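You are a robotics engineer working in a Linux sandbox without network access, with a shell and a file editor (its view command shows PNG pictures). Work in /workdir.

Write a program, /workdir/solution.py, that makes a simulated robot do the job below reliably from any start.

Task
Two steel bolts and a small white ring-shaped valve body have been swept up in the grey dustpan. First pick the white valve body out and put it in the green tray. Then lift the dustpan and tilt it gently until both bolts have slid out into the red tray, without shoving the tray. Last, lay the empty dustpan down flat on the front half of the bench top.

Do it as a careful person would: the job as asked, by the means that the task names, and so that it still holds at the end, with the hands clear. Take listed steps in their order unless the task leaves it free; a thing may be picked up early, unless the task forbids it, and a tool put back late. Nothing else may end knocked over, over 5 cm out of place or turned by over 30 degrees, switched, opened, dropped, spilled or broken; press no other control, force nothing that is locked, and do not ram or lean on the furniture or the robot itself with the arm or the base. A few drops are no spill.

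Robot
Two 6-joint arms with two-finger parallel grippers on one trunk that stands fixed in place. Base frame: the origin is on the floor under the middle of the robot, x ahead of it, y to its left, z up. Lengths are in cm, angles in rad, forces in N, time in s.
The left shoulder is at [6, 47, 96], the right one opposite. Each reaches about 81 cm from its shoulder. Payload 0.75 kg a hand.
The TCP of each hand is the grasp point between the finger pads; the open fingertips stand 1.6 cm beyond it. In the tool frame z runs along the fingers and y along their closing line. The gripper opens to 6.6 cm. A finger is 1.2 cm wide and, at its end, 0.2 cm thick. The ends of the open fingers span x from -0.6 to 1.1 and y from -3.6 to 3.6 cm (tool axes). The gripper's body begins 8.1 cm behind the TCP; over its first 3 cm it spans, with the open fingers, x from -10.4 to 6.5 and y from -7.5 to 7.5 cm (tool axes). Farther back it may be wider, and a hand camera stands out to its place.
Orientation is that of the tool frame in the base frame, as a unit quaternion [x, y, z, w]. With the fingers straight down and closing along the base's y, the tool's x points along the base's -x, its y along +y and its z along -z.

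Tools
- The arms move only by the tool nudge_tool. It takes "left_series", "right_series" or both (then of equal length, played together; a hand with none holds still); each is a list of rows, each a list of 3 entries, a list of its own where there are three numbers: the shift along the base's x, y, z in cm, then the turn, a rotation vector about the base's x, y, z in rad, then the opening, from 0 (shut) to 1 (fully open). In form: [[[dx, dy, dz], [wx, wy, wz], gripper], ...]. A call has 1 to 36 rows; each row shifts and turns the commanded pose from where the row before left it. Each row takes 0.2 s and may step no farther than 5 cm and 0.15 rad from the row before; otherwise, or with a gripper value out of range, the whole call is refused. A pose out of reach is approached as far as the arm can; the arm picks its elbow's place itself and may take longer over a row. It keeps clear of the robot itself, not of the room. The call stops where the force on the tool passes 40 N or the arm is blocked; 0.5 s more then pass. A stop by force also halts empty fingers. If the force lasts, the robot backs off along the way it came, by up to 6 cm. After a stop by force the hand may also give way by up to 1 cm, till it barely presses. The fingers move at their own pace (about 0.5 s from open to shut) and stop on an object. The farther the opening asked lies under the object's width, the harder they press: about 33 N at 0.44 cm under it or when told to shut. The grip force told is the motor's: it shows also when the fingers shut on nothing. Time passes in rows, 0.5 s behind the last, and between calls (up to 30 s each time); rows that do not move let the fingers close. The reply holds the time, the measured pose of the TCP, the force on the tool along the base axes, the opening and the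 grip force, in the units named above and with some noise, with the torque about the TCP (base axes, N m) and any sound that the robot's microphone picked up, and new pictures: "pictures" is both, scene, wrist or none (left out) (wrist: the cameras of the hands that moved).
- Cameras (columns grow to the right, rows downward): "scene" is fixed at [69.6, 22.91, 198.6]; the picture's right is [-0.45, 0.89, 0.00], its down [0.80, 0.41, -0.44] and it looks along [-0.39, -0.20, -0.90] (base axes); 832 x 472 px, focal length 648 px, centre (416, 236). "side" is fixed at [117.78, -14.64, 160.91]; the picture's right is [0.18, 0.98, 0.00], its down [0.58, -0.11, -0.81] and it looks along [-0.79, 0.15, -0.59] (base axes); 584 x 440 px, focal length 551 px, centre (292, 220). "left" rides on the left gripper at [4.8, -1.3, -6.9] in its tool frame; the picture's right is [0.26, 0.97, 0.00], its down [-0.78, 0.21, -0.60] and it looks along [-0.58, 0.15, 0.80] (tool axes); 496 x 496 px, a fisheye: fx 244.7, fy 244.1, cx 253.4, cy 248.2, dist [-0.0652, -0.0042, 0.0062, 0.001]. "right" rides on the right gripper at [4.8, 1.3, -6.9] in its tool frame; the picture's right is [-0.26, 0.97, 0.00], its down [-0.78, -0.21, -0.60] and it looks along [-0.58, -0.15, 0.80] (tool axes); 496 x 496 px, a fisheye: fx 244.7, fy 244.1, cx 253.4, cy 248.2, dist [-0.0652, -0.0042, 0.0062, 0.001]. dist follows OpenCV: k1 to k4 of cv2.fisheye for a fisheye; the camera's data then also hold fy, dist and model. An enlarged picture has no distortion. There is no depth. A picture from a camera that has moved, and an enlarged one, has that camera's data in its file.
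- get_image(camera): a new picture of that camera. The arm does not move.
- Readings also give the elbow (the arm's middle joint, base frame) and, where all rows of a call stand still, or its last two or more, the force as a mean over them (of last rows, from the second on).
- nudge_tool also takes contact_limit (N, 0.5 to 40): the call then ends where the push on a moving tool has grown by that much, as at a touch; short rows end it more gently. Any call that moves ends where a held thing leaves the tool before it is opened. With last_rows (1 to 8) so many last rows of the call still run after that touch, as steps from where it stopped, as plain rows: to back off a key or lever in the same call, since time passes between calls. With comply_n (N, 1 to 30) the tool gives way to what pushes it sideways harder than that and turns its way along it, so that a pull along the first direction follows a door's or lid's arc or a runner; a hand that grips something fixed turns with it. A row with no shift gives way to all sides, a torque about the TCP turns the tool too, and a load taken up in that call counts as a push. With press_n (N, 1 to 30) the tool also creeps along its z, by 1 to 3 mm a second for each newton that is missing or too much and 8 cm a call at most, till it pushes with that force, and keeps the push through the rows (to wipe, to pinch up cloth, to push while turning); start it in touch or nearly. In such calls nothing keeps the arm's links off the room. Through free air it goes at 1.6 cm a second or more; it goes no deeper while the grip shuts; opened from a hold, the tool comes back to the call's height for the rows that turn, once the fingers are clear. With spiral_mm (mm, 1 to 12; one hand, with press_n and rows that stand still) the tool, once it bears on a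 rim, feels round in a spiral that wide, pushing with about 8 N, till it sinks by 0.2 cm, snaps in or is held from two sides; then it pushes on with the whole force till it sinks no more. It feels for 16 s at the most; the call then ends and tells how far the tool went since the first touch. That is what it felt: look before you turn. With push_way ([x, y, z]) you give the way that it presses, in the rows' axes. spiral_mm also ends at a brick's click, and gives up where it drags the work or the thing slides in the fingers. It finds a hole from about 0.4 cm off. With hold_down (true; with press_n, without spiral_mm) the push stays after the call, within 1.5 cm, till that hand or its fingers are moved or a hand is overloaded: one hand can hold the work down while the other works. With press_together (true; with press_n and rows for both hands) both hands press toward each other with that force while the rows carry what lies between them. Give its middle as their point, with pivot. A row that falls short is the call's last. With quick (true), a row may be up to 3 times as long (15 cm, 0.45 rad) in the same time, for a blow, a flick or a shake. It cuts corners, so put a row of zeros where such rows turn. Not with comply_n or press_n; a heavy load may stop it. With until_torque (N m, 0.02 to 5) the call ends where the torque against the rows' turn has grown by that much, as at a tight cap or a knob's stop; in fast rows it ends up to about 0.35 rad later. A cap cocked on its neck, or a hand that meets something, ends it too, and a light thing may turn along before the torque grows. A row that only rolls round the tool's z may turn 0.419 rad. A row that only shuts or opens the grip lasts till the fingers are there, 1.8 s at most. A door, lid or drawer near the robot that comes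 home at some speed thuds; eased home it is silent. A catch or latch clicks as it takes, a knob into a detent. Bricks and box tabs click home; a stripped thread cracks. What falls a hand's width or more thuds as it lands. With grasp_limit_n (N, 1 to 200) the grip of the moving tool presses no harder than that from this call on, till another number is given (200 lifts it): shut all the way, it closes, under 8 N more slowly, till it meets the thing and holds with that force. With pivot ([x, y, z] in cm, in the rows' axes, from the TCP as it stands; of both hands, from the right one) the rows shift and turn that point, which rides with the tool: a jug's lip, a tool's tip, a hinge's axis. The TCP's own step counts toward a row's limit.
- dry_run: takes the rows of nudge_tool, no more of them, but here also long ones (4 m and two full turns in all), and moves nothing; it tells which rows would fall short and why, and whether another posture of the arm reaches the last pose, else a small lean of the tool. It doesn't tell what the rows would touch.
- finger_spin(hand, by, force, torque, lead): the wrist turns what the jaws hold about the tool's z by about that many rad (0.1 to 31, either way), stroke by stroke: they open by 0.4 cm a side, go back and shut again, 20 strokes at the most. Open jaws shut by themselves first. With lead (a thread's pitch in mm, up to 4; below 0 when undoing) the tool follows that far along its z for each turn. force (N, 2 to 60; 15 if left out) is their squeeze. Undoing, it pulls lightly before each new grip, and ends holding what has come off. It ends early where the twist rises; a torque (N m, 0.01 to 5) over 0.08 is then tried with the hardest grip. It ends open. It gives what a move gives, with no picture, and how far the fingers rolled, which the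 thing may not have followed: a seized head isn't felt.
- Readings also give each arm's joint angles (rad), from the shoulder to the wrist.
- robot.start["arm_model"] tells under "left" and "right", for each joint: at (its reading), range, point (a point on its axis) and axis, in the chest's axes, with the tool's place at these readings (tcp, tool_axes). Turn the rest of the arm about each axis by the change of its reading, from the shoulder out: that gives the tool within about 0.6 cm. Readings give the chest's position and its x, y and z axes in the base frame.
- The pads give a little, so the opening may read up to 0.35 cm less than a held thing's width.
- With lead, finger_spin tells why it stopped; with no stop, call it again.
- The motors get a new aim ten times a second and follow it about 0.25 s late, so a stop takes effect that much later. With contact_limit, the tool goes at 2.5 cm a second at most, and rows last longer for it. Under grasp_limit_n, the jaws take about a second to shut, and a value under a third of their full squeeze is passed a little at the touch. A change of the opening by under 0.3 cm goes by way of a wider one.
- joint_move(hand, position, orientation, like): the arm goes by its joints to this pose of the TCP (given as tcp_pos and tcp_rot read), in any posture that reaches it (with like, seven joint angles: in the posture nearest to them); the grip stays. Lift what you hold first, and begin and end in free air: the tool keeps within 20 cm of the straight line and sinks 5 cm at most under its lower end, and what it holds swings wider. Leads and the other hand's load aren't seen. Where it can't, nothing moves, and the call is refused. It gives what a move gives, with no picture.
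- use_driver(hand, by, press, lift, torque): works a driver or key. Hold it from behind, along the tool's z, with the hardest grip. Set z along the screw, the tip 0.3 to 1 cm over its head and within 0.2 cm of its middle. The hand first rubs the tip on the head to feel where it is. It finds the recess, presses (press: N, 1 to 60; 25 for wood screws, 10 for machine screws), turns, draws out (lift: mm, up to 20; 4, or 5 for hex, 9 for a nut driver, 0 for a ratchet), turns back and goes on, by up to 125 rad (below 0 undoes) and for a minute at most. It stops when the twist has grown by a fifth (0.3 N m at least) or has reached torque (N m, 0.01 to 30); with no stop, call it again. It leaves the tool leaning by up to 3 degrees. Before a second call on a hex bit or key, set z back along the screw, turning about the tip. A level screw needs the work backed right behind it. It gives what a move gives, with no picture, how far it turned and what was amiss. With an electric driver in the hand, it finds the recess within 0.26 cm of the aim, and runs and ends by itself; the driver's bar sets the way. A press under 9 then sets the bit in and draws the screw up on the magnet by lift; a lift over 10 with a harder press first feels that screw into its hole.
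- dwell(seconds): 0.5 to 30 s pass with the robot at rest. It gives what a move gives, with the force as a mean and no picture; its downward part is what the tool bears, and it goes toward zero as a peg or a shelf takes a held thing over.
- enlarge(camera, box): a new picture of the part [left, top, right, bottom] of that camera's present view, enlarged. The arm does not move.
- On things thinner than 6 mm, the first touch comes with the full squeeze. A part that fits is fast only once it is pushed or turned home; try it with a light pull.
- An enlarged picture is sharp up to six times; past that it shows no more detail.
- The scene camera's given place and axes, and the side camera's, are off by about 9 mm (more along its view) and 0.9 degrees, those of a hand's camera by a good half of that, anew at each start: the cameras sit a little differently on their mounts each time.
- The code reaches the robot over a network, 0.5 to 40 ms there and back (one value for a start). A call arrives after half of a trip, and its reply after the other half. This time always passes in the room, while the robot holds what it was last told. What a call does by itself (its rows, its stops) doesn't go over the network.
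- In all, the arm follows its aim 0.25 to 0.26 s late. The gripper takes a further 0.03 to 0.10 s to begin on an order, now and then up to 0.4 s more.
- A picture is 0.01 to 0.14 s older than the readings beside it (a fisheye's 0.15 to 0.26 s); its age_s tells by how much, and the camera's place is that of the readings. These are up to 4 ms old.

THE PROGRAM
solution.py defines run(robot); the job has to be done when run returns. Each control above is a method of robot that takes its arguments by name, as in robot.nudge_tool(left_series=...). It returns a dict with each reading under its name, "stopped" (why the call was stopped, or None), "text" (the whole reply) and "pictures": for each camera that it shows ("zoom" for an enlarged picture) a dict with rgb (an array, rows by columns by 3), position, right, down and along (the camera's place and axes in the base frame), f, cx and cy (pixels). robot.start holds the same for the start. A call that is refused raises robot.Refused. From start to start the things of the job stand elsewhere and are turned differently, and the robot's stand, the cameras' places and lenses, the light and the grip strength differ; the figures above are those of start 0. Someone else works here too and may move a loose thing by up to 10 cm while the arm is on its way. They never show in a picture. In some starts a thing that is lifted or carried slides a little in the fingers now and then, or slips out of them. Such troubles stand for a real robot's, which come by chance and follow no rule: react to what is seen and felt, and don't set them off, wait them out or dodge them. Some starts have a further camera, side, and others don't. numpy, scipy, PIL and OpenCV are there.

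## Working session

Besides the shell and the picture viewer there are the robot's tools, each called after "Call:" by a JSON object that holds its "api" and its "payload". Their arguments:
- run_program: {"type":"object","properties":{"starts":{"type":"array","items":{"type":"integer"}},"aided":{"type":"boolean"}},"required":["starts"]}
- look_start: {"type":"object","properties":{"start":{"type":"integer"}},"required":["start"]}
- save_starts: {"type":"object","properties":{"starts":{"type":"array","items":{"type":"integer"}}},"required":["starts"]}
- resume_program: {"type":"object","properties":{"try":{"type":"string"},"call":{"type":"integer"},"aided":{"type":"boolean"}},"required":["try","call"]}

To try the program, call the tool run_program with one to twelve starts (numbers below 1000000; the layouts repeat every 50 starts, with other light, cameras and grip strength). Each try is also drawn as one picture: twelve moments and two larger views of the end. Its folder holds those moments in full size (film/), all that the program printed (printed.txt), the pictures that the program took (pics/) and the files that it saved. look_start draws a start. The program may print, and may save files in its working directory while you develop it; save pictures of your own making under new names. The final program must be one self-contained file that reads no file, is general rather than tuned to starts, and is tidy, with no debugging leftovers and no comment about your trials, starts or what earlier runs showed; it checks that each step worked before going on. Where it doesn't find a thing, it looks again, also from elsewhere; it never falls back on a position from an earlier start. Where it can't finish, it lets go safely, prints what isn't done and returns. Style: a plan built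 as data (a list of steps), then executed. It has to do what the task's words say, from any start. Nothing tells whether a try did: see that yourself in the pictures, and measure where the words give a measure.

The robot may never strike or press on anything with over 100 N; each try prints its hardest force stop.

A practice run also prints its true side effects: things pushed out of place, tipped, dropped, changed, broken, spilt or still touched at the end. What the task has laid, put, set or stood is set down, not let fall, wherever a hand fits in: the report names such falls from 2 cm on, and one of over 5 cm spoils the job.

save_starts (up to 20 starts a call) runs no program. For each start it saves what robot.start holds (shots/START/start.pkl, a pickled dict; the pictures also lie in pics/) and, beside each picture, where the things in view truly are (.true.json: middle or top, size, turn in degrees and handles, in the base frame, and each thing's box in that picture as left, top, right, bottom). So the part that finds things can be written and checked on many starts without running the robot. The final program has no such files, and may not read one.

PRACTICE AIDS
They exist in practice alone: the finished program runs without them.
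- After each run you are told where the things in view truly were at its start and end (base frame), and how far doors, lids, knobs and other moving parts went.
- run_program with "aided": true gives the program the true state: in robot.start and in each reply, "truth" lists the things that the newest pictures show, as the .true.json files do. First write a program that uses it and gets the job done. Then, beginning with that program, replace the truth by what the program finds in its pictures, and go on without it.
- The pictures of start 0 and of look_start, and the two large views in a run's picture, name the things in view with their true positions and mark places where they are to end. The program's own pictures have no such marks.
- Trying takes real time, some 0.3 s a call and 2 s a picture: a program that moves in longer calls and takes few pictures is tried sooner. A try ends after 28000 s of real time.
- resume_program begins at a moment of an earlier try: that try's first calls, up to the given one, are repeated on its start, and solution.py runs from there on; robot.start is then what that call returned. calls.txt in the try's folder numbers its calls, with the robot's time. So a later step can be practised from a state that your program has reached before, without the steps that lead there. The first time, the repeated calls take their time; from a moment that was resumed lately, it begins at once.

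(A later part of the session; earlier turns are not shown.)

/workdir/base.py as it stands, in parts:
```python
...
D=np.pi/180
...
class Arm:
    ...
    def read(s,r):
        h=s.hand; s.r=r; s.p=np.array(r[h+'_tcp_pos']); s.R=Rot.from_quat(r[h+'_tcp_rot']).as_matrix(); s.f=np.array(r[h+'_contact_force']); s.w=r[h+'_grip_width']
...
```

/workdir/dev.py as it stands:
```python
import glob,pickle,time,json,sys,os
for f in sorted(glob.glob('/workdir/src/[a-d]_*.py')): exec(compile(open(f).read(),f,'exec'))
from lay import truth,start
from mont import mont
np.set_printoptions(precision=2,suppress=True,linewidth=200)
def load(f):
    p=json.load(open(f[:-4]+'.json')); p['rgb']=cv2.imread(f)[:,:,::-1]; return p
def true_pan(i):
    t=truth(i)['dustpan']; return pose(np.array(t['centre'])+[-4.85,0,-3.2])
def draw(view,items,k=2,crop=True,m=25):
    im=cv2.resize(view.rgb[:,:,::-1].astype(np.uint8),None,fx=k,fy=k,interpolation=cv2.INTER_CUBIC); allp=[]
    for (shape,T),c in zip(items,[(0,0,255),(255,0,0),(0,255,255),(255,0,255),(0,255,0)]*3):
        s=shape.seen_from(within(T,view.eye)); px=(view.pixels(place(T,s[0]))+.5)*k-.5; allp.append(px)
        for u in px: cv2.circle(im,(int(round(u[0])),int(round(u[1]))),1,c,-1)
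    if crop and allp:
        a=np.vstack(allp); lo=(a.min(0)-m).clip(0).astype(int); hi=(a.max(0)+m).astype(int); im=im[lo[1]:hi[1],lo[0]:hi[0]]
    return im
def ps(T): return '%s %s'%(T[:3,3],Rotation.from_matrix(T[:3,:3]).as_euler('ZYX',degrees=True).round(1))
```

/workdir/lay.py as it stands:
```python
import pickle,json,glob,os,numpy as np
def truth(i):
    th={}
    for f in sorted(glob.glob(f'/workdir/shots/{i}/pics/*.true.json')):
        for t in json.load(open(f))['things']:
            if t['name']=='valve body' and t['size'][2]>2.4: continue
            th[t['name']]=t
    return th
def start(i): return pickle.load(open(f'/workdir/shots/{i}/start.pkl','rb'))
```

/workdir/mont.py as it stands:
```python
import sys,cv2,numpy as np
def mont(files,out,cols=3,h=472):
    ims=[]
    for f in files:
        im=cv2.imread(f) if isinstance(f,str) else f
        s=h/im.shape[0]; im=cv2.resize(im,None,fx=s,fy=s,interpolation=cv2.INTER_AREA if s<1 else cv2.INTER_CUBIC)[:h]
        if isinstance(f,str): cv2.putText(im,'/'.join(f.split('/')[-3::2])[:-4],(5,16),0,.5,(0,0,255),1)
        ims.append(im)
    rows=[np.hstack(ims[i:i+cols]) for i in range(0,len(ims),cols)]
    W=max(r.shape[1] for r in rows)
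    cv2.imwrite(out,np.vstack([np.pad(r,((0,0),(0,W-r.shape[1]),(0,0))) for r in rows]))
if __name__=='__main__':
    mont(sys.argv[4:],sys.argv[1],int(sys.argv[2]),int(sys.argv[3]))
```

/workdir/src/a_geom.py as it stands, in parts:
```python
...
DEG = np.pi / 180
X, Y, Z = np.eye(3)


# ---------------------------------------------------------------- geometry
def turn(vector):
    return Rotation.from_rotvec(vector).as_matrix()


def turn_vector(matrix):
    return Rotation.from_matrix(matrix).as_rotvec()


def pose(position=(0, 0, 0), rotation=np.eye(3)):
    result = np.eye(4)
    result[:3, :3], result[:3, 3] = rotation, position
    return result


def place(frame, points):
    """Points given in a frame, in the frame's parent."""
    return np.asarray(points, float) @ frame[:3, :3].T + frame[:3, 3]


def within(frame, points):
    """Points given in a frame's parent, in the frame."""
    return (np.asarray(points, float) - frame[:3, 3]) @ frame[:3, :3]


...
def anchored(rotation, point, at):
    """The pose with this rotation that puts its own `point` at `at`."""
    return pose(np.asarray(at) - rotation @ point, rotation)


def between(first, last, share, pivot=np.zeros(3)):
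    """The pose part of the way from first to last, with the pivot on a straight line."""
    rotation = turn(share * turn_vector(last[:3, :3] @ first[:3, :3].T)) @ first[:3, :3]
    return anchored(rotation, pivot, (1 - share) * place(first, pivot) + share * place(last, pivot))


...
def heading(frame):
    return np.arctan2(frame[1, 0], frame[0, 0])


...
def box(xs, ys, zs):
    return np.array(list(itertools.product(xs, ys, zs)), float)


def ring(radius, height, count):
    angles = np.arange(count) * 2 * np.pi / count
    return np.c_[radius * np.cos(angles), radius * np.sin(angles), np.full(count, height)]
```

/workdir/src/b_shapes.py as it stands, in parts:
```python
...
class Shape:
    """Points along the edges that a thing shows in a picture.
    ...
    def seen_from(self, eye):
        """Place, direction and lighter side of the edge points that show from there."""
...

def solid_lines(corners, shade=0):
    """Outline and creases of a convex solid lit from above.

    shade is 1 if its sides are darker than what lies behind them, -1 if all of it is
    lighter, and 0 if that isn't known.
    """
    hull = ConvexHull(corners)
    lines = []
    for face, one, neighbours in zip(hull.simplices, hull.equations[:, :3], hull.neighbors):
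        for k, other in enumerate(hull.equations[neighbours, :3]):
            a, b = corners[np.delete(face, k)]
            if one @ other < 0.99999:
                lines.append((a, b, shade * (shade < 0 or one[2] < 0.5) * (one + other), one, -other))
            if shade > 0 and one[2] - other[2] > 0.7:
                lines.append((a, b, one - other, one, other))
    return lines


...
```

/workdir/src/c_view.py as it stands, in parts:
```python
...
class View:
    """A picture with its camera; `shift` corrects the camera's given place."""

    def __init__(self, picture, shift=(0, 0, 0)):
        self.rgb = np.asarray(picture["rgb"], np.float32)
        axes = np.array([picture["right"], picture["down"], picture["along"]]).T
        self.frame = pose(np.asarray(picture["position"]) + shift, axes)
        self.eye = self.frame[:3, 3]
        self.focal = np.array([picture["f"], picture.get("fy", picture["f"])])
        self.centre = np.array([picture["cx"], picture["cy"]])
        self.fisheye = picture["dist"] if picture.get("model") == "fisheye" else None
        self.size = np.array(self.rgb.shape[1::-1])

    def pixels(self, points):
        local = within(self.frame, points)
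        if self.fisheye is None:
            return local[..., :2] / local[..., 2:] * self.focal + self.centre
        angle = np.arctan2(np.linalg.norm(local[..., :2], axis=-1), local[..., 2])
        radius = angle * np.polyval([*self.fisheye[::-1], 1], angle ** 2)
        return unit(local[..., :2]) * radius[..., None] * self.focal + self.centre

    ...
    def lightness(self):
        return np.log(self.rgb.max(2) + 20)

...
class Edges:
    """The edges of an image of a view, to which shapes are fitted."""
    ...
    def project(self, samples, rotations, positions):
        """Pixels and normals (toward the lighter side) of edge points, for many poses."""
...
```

View /workdir/pics/b.png

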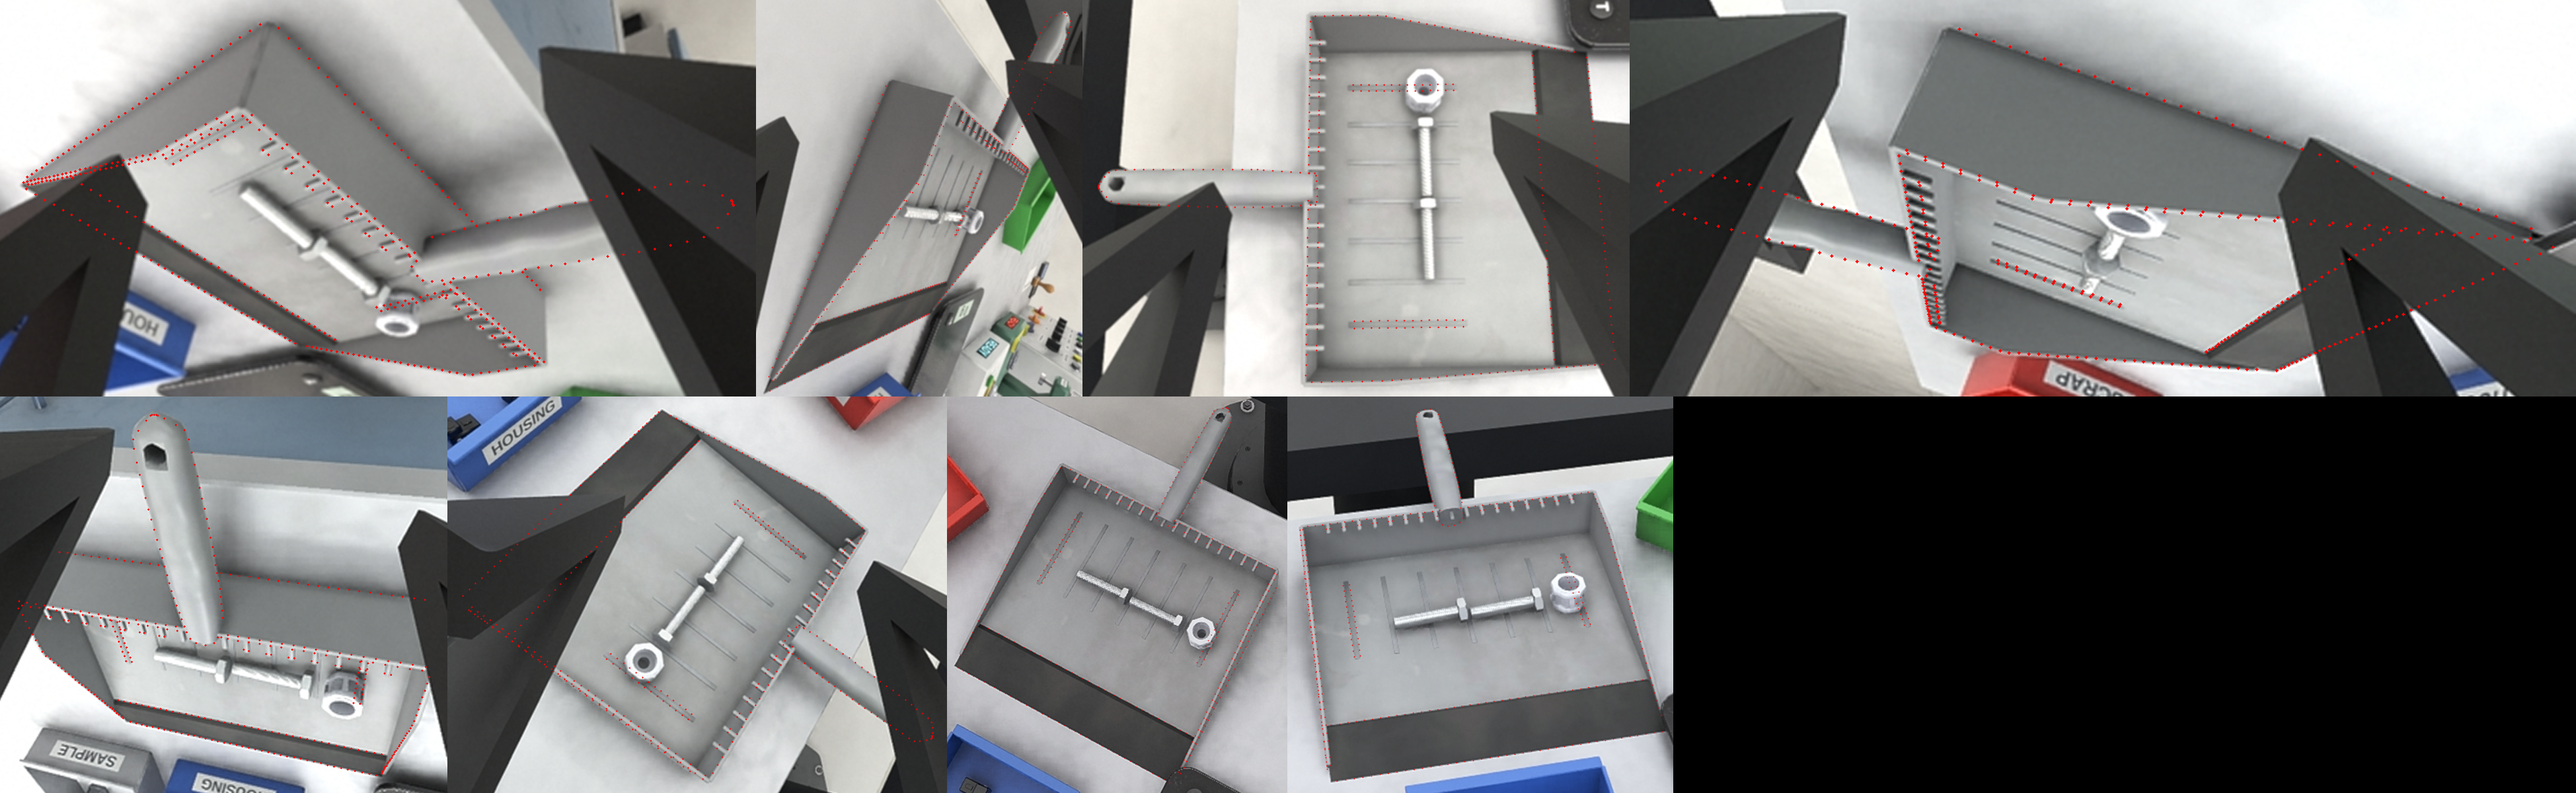

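```bash
cd /workdir; python3 - <<'E'
s=open('src/b_shapes.py').read()
a=s.index('def solid_lines')
s=s[:a]+'''def line(start, end, light=EITHER, face=Z):
    """A line on a face with this normal."""
    return start, end, light, face, face


def outline(corners, lighter=False):
    """The lines that may form the outline of a convex solid, which may be known to be lighter."""
    hull = ConvexHull(corners)
    return [(*corners[np.delete(face, k)], -(one + other) if lighter else EITHER, one, -other)
            for face, one, neighbours in zip(hull.simplices, hull.equations[:, :3], hull.neighbors)
            for k, other in enumerate(hull.equations[neighbours, :3]) if one @ other < 0.99999]


def both_sides(parts):
    """These lines or solids, and their mirror images in the plane y = 0."""
    return [np.array(part, float) * (1, side, 1) for part in parts for side in (1, -1)]


BENCH_Z = 88.0

# The pan's frame lies under the middle of its back wall, with x toward the lip.
PAN_LENGTH, PAN_HALF, PAN_WALL, PAN_FLOOR, LIP_START = 21.67, 12.25, 4.83, 0.4, 17.09
LIP = np.array([PAN_LENGTH, 0, 0])
PAN_BOX = box((0, PAN_LENGTH), (-PAN_HALF, PAN_HALF), (0, PAN_WALL))
HANDLE = np.array([(x, width * c, height + thickness * s) for c, s, _ in ring(1, 0, 12)
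                   for x, height, width, thickness in [(0.6, 4.26, 1.06, 1.0), (-3.0, 4.57, 1.25, 1.1),
                                                       (-9.5, 5.16, 1.13, 1.17), (-11.74, 5.31, 1.06, 1.0),
                                                       (-12.64, 5.43, 0.16, 0.1)]])
HANDLE_GRIP = np.array([-6.5, 0, 4.9])

VALVE_RADIUS, VALVE_BORE, VALVE_HEIGHT = 1.32, 0.85, 2.3
TRAY_SIZES = {"red": (18.6, 13.3, 4.5), "green": (17.3, 12.6, 4.0)}
TRAY_FLOOR = 0.3
FULL_OPENING = 6.6


def pan_shape():
    inner = PAN_HALF - 0.25
    rim = [(0.3, PAN_WALL), (5.13, PAN_WALL), (20.8, 0.28)]
    lines = [line((LIP_START, 0, 0.5), (LIP_START, inner, 0.5), -X),
             line((PAN_LENGTH, 0, 0.04), (PAN_LENGTH, inner, 0.04), X),
             line((0.25, 0, PAN_WALL), (0.25, inner, PAN_WALL), -X),
             line((-0.05, 0, PAN_WALL), (-0.05, inner, PAN_WALL), X + Z, -X),
             line((0, 0, 0), (0, inner, 0), face=-X),
             line((0, PAN_HALF, 0), (20.8, PAN_HALF, 0), face=Y)]
    for (x0, z0), (x1, z1) in zip(rim, rim[1:]):
        lines += [line((x0, inner, z0), (x1, inner, z1), Y), line((x0, PAN_HALF, z0), (x1, PAN_HALF, z1), Z - Y, Y)]
    for side in (-1, 1):
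        rib, teeth = 9.03 + 0.25 * side, np.arange(2, 9) * 1.254 + 0.15 * side
        lines.append(line((2.65, rib, PAN_FLOOR), (11.05, rib, PAN_FLOOR), side * Y))
        lines += [line((0.5, y, PAN_WALL), (1.3, y, PAN_WALL), -side * Y) for y in teeth]
    side_wall = [(x, y, z) for x, top in rim for y in (12.05, 12.15) for z in (0, top)]
    back_wall = box((0.1, 0.2), (-inner, inner), (0, PAN_WALL))
    return Shape(outline(HANDLE) + both_sides(lines), [HANDLE, back_wall, *both_sides([side_wall])])


def valve_shape():
    """The white ring of the valve body's upper end, about the body's middle."""
    lines = []
    for radius, light in ((VALVE_BORE, 1), (VALVE_RADIUS, -1)):
        corners = ring(radius, VALVE_HEIGHT / 2, 28)
        lines += [line(a, b, (a + b) * (light, light, 0)) for a, b in zip(corners, np.roll(corners, 1, 0))]
    return Shape(lines)


def fingers_shape(tip=0.6, root=1.2, thick=0.2, back=2.0):
    """The ends of the open fingers in the tool frame, as the hand's camera sees them."""
    pad = FULL_OPENING / 2
    return Shape(both_sides([line((-tip, pad, 1.6), (tip, pad, 1.6), Z, X),
                             line((-tip, pad, 1.6), (-root, pad, -1.4), -X, X),
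                             line((tip, pad + thick, 1.6), (root, pad + back, -1.4), Y, X)]), spacing=0.2)


def tray_box(colour):
    length, width, height = TRAY_SIZES[colour]
    return box((-length / 2, length / 2), (-width / 2, width / 2), (0, height))


PAN, VALVE, FINGERS = pan_shape(), valve_shape(), fingers_shape()
TRAYS = {colour: Shape(outline(tray_box(colour), lighter=True)) for colour in TRAY_SIZES}
'''
open('src/b_shapes.py','w').write(s)
s=open('src/a_geom.py').read()
s=s.replace("X, Y, Z = np.eye(3)\n","X, Y, Z = np.eye(3)\nEITHER = ORIGIN = np.zeros(3)\n").replace("pivot=np.zeros(3)","pivot=ORIGIN")
open('src/a_geom.py','w').write(s)
s=open('src/c_view.py').read()
s=s.replace('''    """A picture with its camera; `shift` corrects the camera's given place."""

    def __init__(self, picture, shift=(0, 0, 0)):''','''    """A picture with its camera; `correction` moves the camera from its given pose."""

    def __init__(self, picture, correction=np.eye(4)):''').replace('''self.frame = pose(np.asarray(picture["position"]) + shift, axes)''','''self.frame = correction @ pose(picture["position"], axes)''').replace("pivot=np.zeros(3)","pivot=ORIGIN")
open('src/c_view.py','w').write(s)
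s=open('dev.py').read()
s=s.replace("[-4.85,0,-3.2]","[-4.52,0,-3.2]")+'''def rd(r,h): return pose(r[h+'_tcp_pos'],Rotation.from_quat(r[h+'_tcp_rot']).as_matrix())
'''
open('dev.py','w').write(s)
E
cat > t1.py <<'E'
from dev import *
from scipy.optimize import least_squares
s=start(6); print({k:v for k,v in s['pictures']['right'].items() if k!='rgb'}, s['right_tcp_pos'],s['right_tcp_rot'])
# rough finger geometry from run 011
v=View(load('runs/011_start6/pics/002_zoom.png'))
M=np.linalg.inv(rd(s,'right'))@View(s['pictures']['right']).frame; print(M)
def ray(u): u=(np.array(u)+.5)/1.5-.5; return M[:3,:3]@np.r_[(u-v.centre)/v.focal,1]
for u,y in [((170,314),-3.3),((193,352),-3.3),((105,744),-3.3),((512,227),3.3),((517,278),3.3),((744,715),3.3)]:
    r=ray(u); print(u,M[:3,3]+r*(y-M[1,3])/r[1])
for u in [(0,393),(744,243)]:
    r=ray(u); print(u,[M[:3,3]+r*(x-M[0,3])/r[0] for x in (.6,.8,1,1.2)])
E
python3 t1.py
```

```text
{'position': array([ 22.81, -20.91, 125.25]), 'right': array([ 0.25,  0.97, -0.01]), 'down': array([ 0.78, -0.2 ,  0.59]), 'along': array([ 0.57, -0.16, -0.81]), 'f': 244.7, 'cx': 253.4, 'cy': 248.2, 'fy': 244.1, 'dist': array([-0.07, -0.  ,  0.01,  0.  ]), 'model': 'fisheye', 'age_s': 0.258} [27.55, -22.24, 118.28] [-0.001, 1.0, -0.002, -0.003]
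[[-0.26 -0.78 -0.58  4.78]
 [ 0.97 -0.2  -0.15  1.31]
 [ 0.   -0.6   0.8  -6.95]
 [ 0.    0.    0.    1.  ]]
(170, 314) [ 1.37 -3.3   0.81]
(193, 352) [ 0.51 -3.3   0.84]
(105, 744) [-0.93 -3.3  -4.88]
(512, 227) [-0.17  3.3   4.47]
(517, 278) [-1.52  3.3   4.51]
(744, 715) [-1.37  3.3  -5.03]
(0, 393) [array([ 0.6 , -7.42,  0.82]), array([ 0.8 , -7.  ,  0.45]), array([ 1.  , -6.59,  0.08]), array([ 1.2 , -6.17, -0.3 ])]
(744, 243) [array([0.6 , 5.81, 0.15]), array([ 0.8 ,  5.59, -0.19]), array([ 1.  ,  5.38, -0.53]), array([ 1.2 ,  5.16, -0.87])]
```

```bash
cd /workdir; cat > fba.py <<'E'
from dev import *
P0=dict(xa=(-.6,.2),xb=(.6,.2),y=(3.3,.1),z=(1.6,.3),xf=(-.85,.3),yf=(3.3,.1),xo=(1.9,.5),yo=(4.5,.5),yt=(3.45,.1))
names=list(P0); th=np.array([P0[k][0] for k in names]); sig=np.array([P0[k][1] for k in names])
def lines(th):
    p=type('P',(),dict(zip(names,th)))
    return both_sides([line((p.xa,p.y,p.z),(p.xb,p.y,p.z),Z,X),line((p.xa,p.y,p.z),(p.xf,p.yf,-1.4),-X,X),line((p.xb,p.yt,p.z),(p.xo,p.yo,-1.0),Y+X,X)])
def corners(th): return np.array(lines(th))[:,:2].reshape(-1,3)
def build(th): S=Shape(lines(th),spacing=.15); S.lines=np.array(lines(th)); return S
def deriv(th,S,P):
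    C=corners(th); dC=np.array([(corners(th+1e-3*e)-C)/1e-3 for e in np.eye(len(th))])
    a,b=S.lines[:,0],S.lines[:,1]; ia=np.arange(len(a))*2; ib=ia+1
    t=(((P[:,None]-a)*(b-a)).sum(-1)/((b-a)**2).sum(-1)).clip(0,1); j=np.linalg.norm(a+t[...,None]*(b-a)-P[:,None],axis=-1).argmin(1); t=t[np.arange(len(P)),j][:,None]
    return dC[:,ia[j]]*(1-t)+dC[:,ib[j]]*t
def meas(E,S,T,reach):
    s=S.seen_from(within(T,E.view.eye)); px,n=E.project(s,T[None,:3,:3],T[None,:3,3]); px,n=px[0],n[0]
    o=np.arange(-reach,reach+.1,.25); line=px[:,None]+o[:,None]*n[:,None]
    a=sum(ndimage.map_coordinates(sl,[line[...,1],line[...,0]],order=1)*n[:,[k]] for k,sl in enumerate(E.slopes))
    a=ndimage.gaussian_filter1d(np.where(s[2].any(1)[:,None],a,abs(a)),2)
    pk=a*np.exp(-.5*(o/reach)**2)*(a>=ndimage.maximum_filter1d(a,3,mode='constant',cval=np.inf)); ok=pk.max(1)>.6*E.weakest
    return s[0][ok],s[1][ok],px[ok],n[ok],o[pk.argmax(1)][ok]
S=build(th); D=[]
for i in range(40):
  for h in('left','right'):
    s=start(i); v=View(s['pictures'][h],np.linalg.inv(rd(s,h))); L=v.rgb.mean(2)
    if np.percentile(L[150:290,200:310],5)<70: continue
    E=Edges(v,v.lightness(),.03); T,sh=E.fit(S,pose(),[.4,.4,.4,.006,.006,.006],v.eye); E.distance=None; D.append([f'{i}{h}',v,E,T])
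print(len(D)); th0=th.copy()
for it,reach in enumerate([8,8,6,5,4,4,3,3,3,2,2,2]):
    S=build(th); Hh=np.diag(1/sig**2); b=-(th-th0)/sig**2; st=[];rr=[]
    for d in D:
        nm,v,E,T=d; P,A,px,n,m=meas(E,S,T,reach)
        Jt=((v.pixels(place(T,P+1e-3*deriv(th,S,P)))-px)*n).sum(-1).T/1e-3
        mk=lambda x,T=T,e=v.eye: anchored(turn(x[3:]*.005)@T[:3,:3],e,place(T,e)+x[:3]*.3)
        x0=np.r_[(place(T,v.eye)-v.eye)/.3,turn_vector(T[:3,:3])/.005]
        Jp=np.array([((v.pixels(place(mk(.01*x),P))-px)*n).sum(1)/.01 for x in np.eye(6)]).T
        w=1/(1+(m/(.4*reach))**2); App=Jp.T*w@Jp+np.eye(6); Apt=Jp.T*w@Jt; bp=Jp.T*w@m-x0
        Hh+=Jt.T*w@Jt-Apt.T@np.linalg.solve(App,Apt); b+=Jt.T*w@m-Apt.T@np.linalg.solve(App,bp); st.append((App,Apt,bp,mk)); rr.append(np.mean(abs(m)))
    dth=np.linalg.solve(Hh,b); th=th+dth
    for d,(App,Apt,bp,mk) in zip(D,st): d[3]=mk(np.linalg.solve(App,bp-Apt@dth))
print(np.array(rr)); print({k:round(float(x),2) for k,x in zip(names,th)})
S=build(th); X_=np.array([np.r_[place(d[3],d[1].eye)-d[1].eye,turn_vector(d[3][:3,:3])/DEG] for d in D]); print(X_.mean(0),X_.std(0))
mont([draw(d[1],[(S,d[3])],2,False)[240:640,200:800] for d in D[:12]],'pics/b.png',4,300)
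E
time python3 fba.py
```

```text
78
[0.15 0.26 0.13 0.22 0.15 0.08 0.15 0.11 0.27 0.11 0.18 0.16 0.12 0.12 0.1  0.41 0.16 0.1  0.16 0.33 0.15 0.11 0.15 0.12 0.1  0.18 0.14 0.11 0.14 0.13 0.07 0.14 0.25 0.12 0.13 0.11 0.06 0.12 0.09
 0.14 0.32 0.17 0.09 0.15 0.15 0.08 0.16 0.07 0.13 0.07 0.48 0.09 0.11 0.16 0.07 0.07 0.35 0.16 0.11 0.11 0.17 0.13 0.15 0.14 0.09 0.12 0.12 0.1  0.11 0.12 0.14 0.12 0.12 0.1  0.1  0.12 0.2  0.12]
{'xa': 0.23, 'xb': 1.06, 'y': 3.06, 'z': 0.99, 'xf': -0.64, 'yf': 3.29, 'xo': 1.5, 'yo': 4.16, 'yt': 3.41}
[ 0.04 -0.04 -0.01  0.01  0.    0.01] [0.37 0.34 0.43 0.15 0.08 0.27]
real	0m34.196s
user	0m32.111s
sys	0m2.211s
```

View /workdir/pics/b.png

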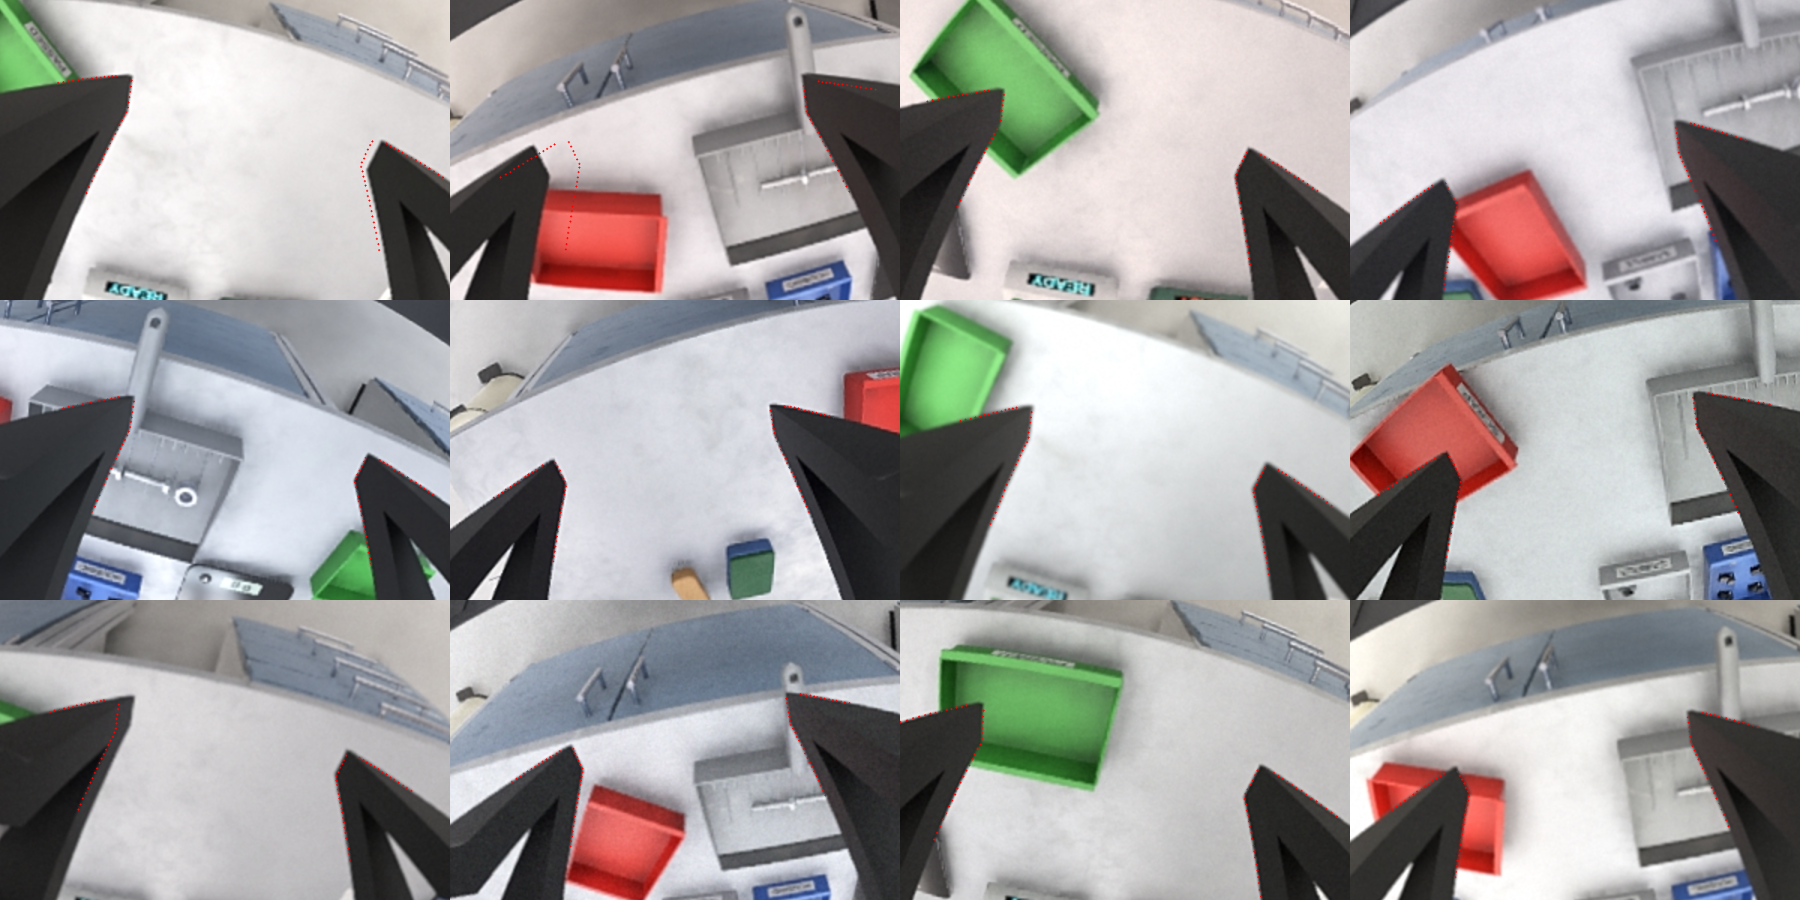

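```bash
cd /workdir; sed -i 's/^P0=dict.*/P0=dict(xa=(0,.5),xb=(.9,.5),y=(3.25,.3),z=(1.4,.5),xf=(-.64,.3),yf=(3.3,.05),xo=(1.5,.5),yo=(4.16,.5),yt=(3.45,.2))/' fba.py; time python3 fba.py
```

```text
78
[0.14 0.14 0.09 0.22 0.14 0.08 0.18 0.08 0.15 0.12 0.16 0.14 0.12 0.14 0.09 0.1  0.15 0.13 0.17 0.15 0.14 0.12 0.13 0.13 0.12 0.19 0.13 0.11 0.1  0.13 0.07 0.14 0.12 0.1  0.12 0.09 0.06 0.12 0.08
 0.14 0.19 0.16 0.09 0.17 0.14 0.08 0.16 0.08 0.13 0.08 0.16 0.09 0.11 0.16 0.07 0.05 0.14 0.15 0.1  0.11 0.15 0.16 0.14 0.14 0.08 0.11 0.09 0.11 0.11 0.12 0.16 0.12 0.12 0.09 0.1  0.11 0.2  0.13]
{'xa': 0.44, 'xb': 1.23, 'y': 2.94, 'z': 0.67, 'xf': -0.33, 'yf': 3.16, 'xo': 1.61, 'yo': 3.94, 'yt': 3.33}
[ 0.01 -0.03 -0.01  0.02  0.   -0.03] [0.39 0.33 0.48 0.12 0.06 0.22]
real	0m26.493s
user	0m25.077s
sys	0m1.716s
```

View /workdir/pics/b.png

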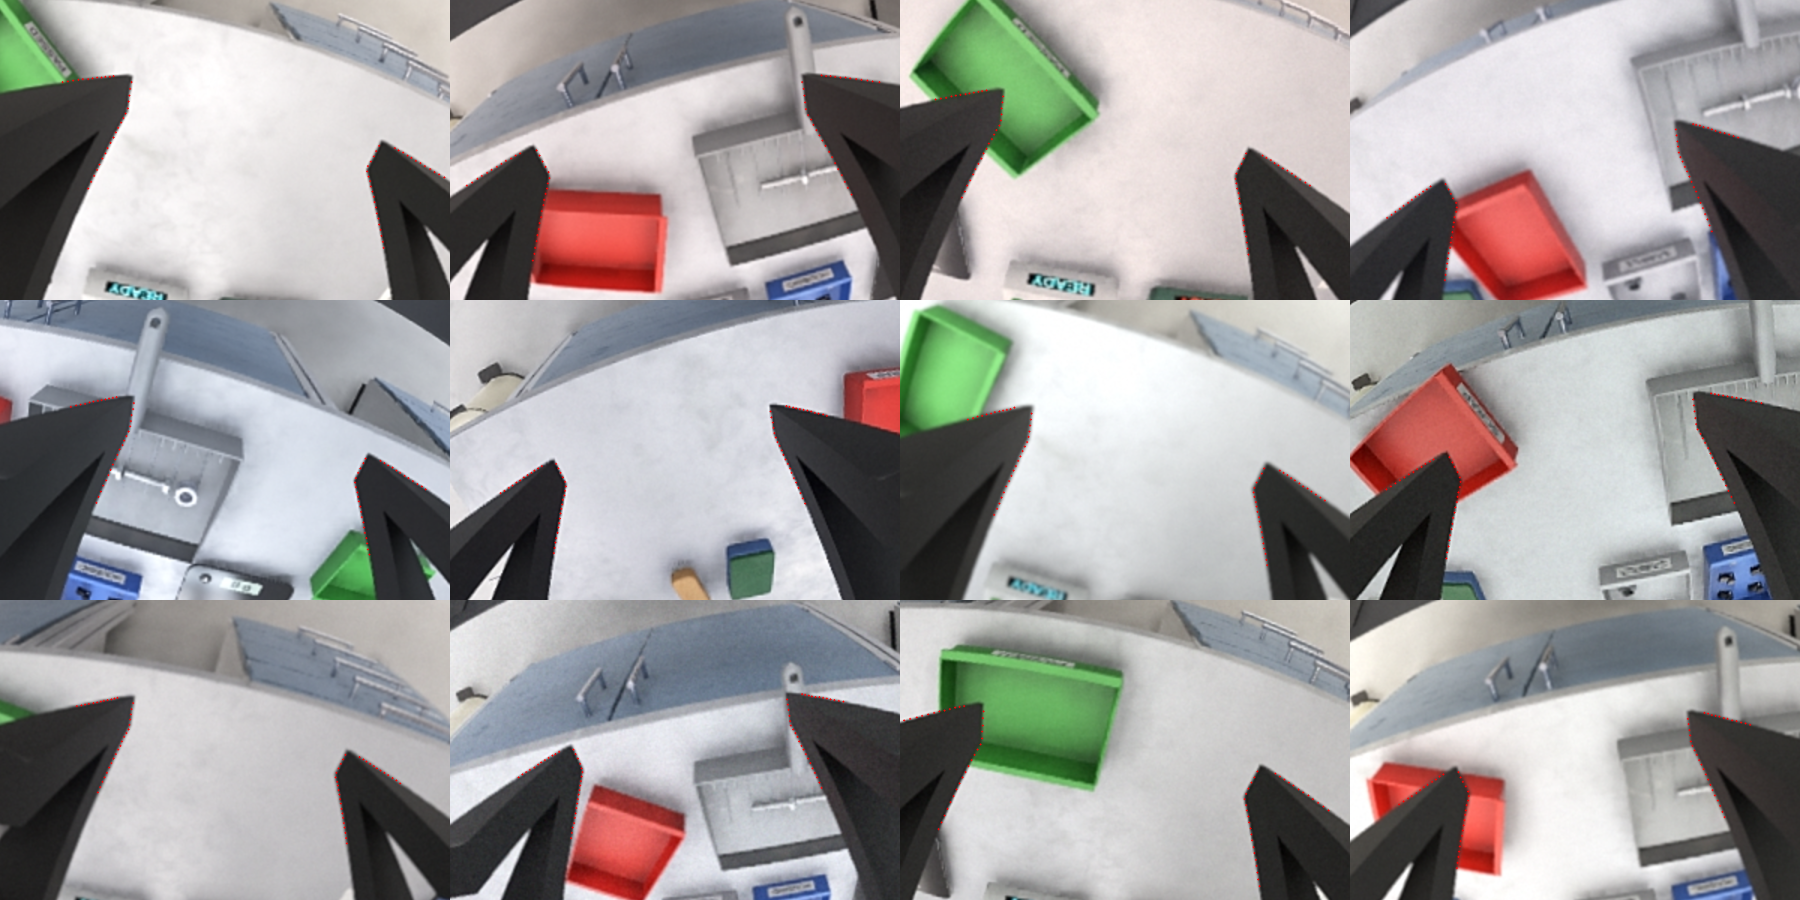

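```bash
cd /workdir; sed -i 's/^P0=dict.*/P0=dict(xa=(0,.5),xb=(.85,.5),y=(3.3,.3),z=(1.6,.001),xf=(-.64,.3),yf=(3.35,.1),xo=(1.4,.2),yo=(4.3,.5),yt=(3.6,.2))/' fba.py; time python3 fba.py
```

```text
78
[0.14 0.14 0.13 0.18 0.14 0.07 0.13 0.1  0.14 0.11 0.17 0.14 0.12 0.13 0.12 0.13 0.15 0.11 0.17 0.18 0.14 0.14 0.14 0.1  0.12 0.19 0.13 0.12 0.1  0.13 0.07 0.12 0.11 0.11 0.14 0.1  0.07 0.14 0.13
 0.14 0.19 0.16 0.1  0.14 0.13 0.09 0.14 0.08 0.13 0.08 0.14 0.08 0.11 0.15 0.07 0.07 0.15 0.13 0.11 0.1  0.13 0.15 0.13 0.1  0.09 0.13 0.12 0.1  0.11 0.1  0.12 0.14 0.11 0.07 0.1  0.11 0.18 0.12]
{'xa': -0.03, 'xb': 0.86, 'y': 3.28, 'z': 1.6, 'xf': -1.12, 'yf': 3.57, 'xo': 1.42, 'yo': 4.67, 'yt': 3.65}
[-0.01 -0.03 -0.09  0.03 -0.01 -0.03] [0.43 0.34 0.53 0.15 0.11 0.23]
real	0m31.544s
user	0m29.926s
sys	0m1.875s
```

```bash
cd /workdir; python3 - <<'E'
s=open('src/b_shapes.py').read()
a=s.index('def fingers_shape'); b=s.index('def tray_box')
s=s[:a]+'''def fingers_shape():
    """The ends of the open fingers in the tool frame, as the hand's camera sees them."""
    return Shape(both_sides([line((-0.03, 3.28, 1.6), (0.86, 3.28, 1.6), Z, X),
                             line((-0.03, 3.28, 1.6), (-1.12, 3.57, -1.4), -X, X),
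                             line((0.86, 3.65, 1.6), (1.42, 4.67, -1.0), X + Y, X)]), spacing=0.2)


'''+s[b:]
open('src/b_shapes.py','w').write(s)
E
cat > t1.py <<'E'
from dev import *
ims=[]
for i in range(40):
    s=start(i); v=View(s['pictures']['scene']); t0=time.time(); E=Edges(v,v.lightness())
    T,sh=E.fit(PAN,pose((38,0,88)),(10,14,0,0,0,.25),LIP/2,tries=20000); g=true_pan(i)
    o=[]
    for h in('left','right'):
        w=View(s['pictures'][h],np.linalg.inv(rd(s,h))); F,s2=Edges(w,w.lightness(),.03).fit(FINGERS,pose(),[.5,.5,.5,.005,.005,.005],w.eye,3000); o.append(round(s2,2))
    print(i,T[:3,3]-g[:3,3],round(heading(T)/DEG,1),round(sh,2),round(E.weakest,3),round(time.time()-t0,1),np.array(o))
E
python3 t1.py; cat kin2.py
```

```text
0 [-1.21 -0.27  0.  ] 0.1 0.84 0.012 4.4 [1. 1.]
1 [ 1.61 -0.35  0.  ] 0.1 0.95 0.012 3.9 [1.   0.94]
2 [0.4  0.04 0.  ] 0.7 0.59 0.012 2.8 [1. 1.]
3 [ 0.73 -1.22  0.  ] 0.3 0.9 0.013 2.9 [1. 1.]
4 [ 0.19 -0.4   0.  ] -0.8 0.83 0.012 2.6 [1. 1.]
5 [ 3.04 -0.13  0.  ] 0.8 0.81 0.012 2.5 [0.99 1.  ]
6 [2.29 0.43 0.  ] 0.0 0.8 0.014 2.7 [1. 1.]
7 [-0.94  0.36  0.  ] 0.4 0.73 0.012 2.6 [1. 1.]
8 [ 1.58 -0.99  0.  ] 0.0 0.88 0.012 2.5 [0.99 0.99]
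9 [-0.78 -0.93  0.  ] -0.2 0.91 0.012 2.5 [1.   0.99]
10 [-0.46 -0.89  0.  ] -0.5 0.88 0.012 2.4 [0.99 0.99]
11 [-0.68  1.21  0.  ] -1.3 0.87 0.012 2.4 [1. 1.]
12 [-0.11 -0.19  0.  ] -0.3 0.88 0.012 2.6 [1.   0.97]
13 [-0.34 -1.29  0.  ] 1.0 0.93 0.012 2.6 [0.99 1.  ]
14 [-2.36  0.13  0.  ] -0.3 0.93 0.015 2.6 [1.   0.99]
15 [0.75 0.3  0.  ] -0.9 0.84 0.014 2.7 [1.   0.99]
16 [-0.74 -1.91  0.  ] -0.2 0.93 0.012 2.8 [0.97 0.99]
17 [1.29 1.49 0.  ] -0.6 0.91 0.012 2.5 [1. 1.]
18 [-1.02 -0.57  0.  ] -0.4 0.55 0.012 2.2 [1. 1.]
19 [0.01 0.02 0.  ] -0.3 0.81 0.012 2.0 [1. 1.]
20 [ 0.37 -1.31  0.  ] -0.8 0.79 0.012 2.9 [0.99 0.99]
21 [-0.78 -1.74  0.  ] 0.3 0.77 0.012 2.5 [1. 1.]
22 [ 1.45 -1.15  0.  ] 0.7 0.69 0.012 2.6 [0.99 1.  ]
23 [-1.89 -0.51  0.  ] 0.1 0.92 0.013 2.5 [1.   0.99]
24 [-0.24 -1.96  0.  ] -0.2 0.77 0.012 3.3 [0.99 0.97]
25 [-2.08  0.47  0.  ] 0.5 0.89 0.012 2.7 [1. 1.]
26 [0.78 2.1  0.  ] 0.6 0.91 0.012 2.4 [1. 1.]
27 [-1.13  0.66  0.  ] 0.1 0.83 0.012 2.4 [1.   0.99]
28 [-1.87  0.78  0.  ] 0.3 0.94 0.012 3.8 [1. 1.]
29 [-0.81  0.25  0.  ] -0.2 0.83 0.012 3.0 [0.99 1.  ]
30 [ 2.16 -0.19  0.  ] -0.8 0.73 0.012 2.3 [1. 1.]
31 [ 1.21 -0.79  0.  ] -0.2 0.77 0.012 3.4 [0.96 1.  ]
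32 [-0.71  2.55  0.  ] -0.1 0.89 0.013 2.6 [0.99 1.  ]
33 [-1.2   0.12  0.  ] 0.7 0.75 0.012 3.6 [0.99 0.97]
34 [ 0.85 -1.01  0.  ] 0.9 0.93 0.012 3.8 [1. 1.]
35 [0.32 0.49 0.  ] -0.1 0.77 0.012 2.7 [1.   0.97]
36 [1.39 1.18 0.  ] -0.2 0.91 0.012 2.9 [0.99 1.  ]
37 [-1.34  1.55  0.  ] 0.7 0.91 0.012 3.0 [1.   0.99]
38 [ 0.67 -0.83  0.  ] 0.6 0.81 0.012 2.6 [1. 1.]
39 [-1.36  1.28  0.  ] -0.2 0.83 0.012 2.7 [1.   0.96]
exec(open('kin.py').read().split('for side,skew')[0])
def land(yaw,tyaw):
    a=(yaw-tyaw)*D   # lip direction in tray axes; tray inner half sizes 6.35 (x), 8.3 (y)
    return min(6.35-5.9*abs(np.sin(a))-.9*abs(np.cos(a)),8.3-5.9*abs(np.cos(a))-.9*abs(np.sin(a)))
for side,skew in [(-1,12),(-1,22),(-1,35)]:
    G=grasp(side,skew); s='';lm=[]
    for i in range(40):
        th=truth(i); c=np.r_[th['scrap tray']['centre'][:2],94.]; ok=[]
        for yaw in range(-100,31,5):
            ms=[]
            for tilt,up in((-5,2),(15,0),(35,0)):
                Rp=Rz(yaw*D)@Ry(tilt*D)
                ms.append(margin(c+[0,0,up+1.4]+Rp@(H-[23.5,0,0]),Rp@G,0)[0])
            if min(ms)>.12: ok.append(yaw)
        lm.append(max([land(y,th['scrap tray']['yaw']) for y in ok] or [-9]))
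        s+=' %d:[%s]'%(i,'%d,%d'%(min(ok),max(ok)) if ok else '')
    print(side,skew,s,'\n',np.sort(lm)[::3])
```

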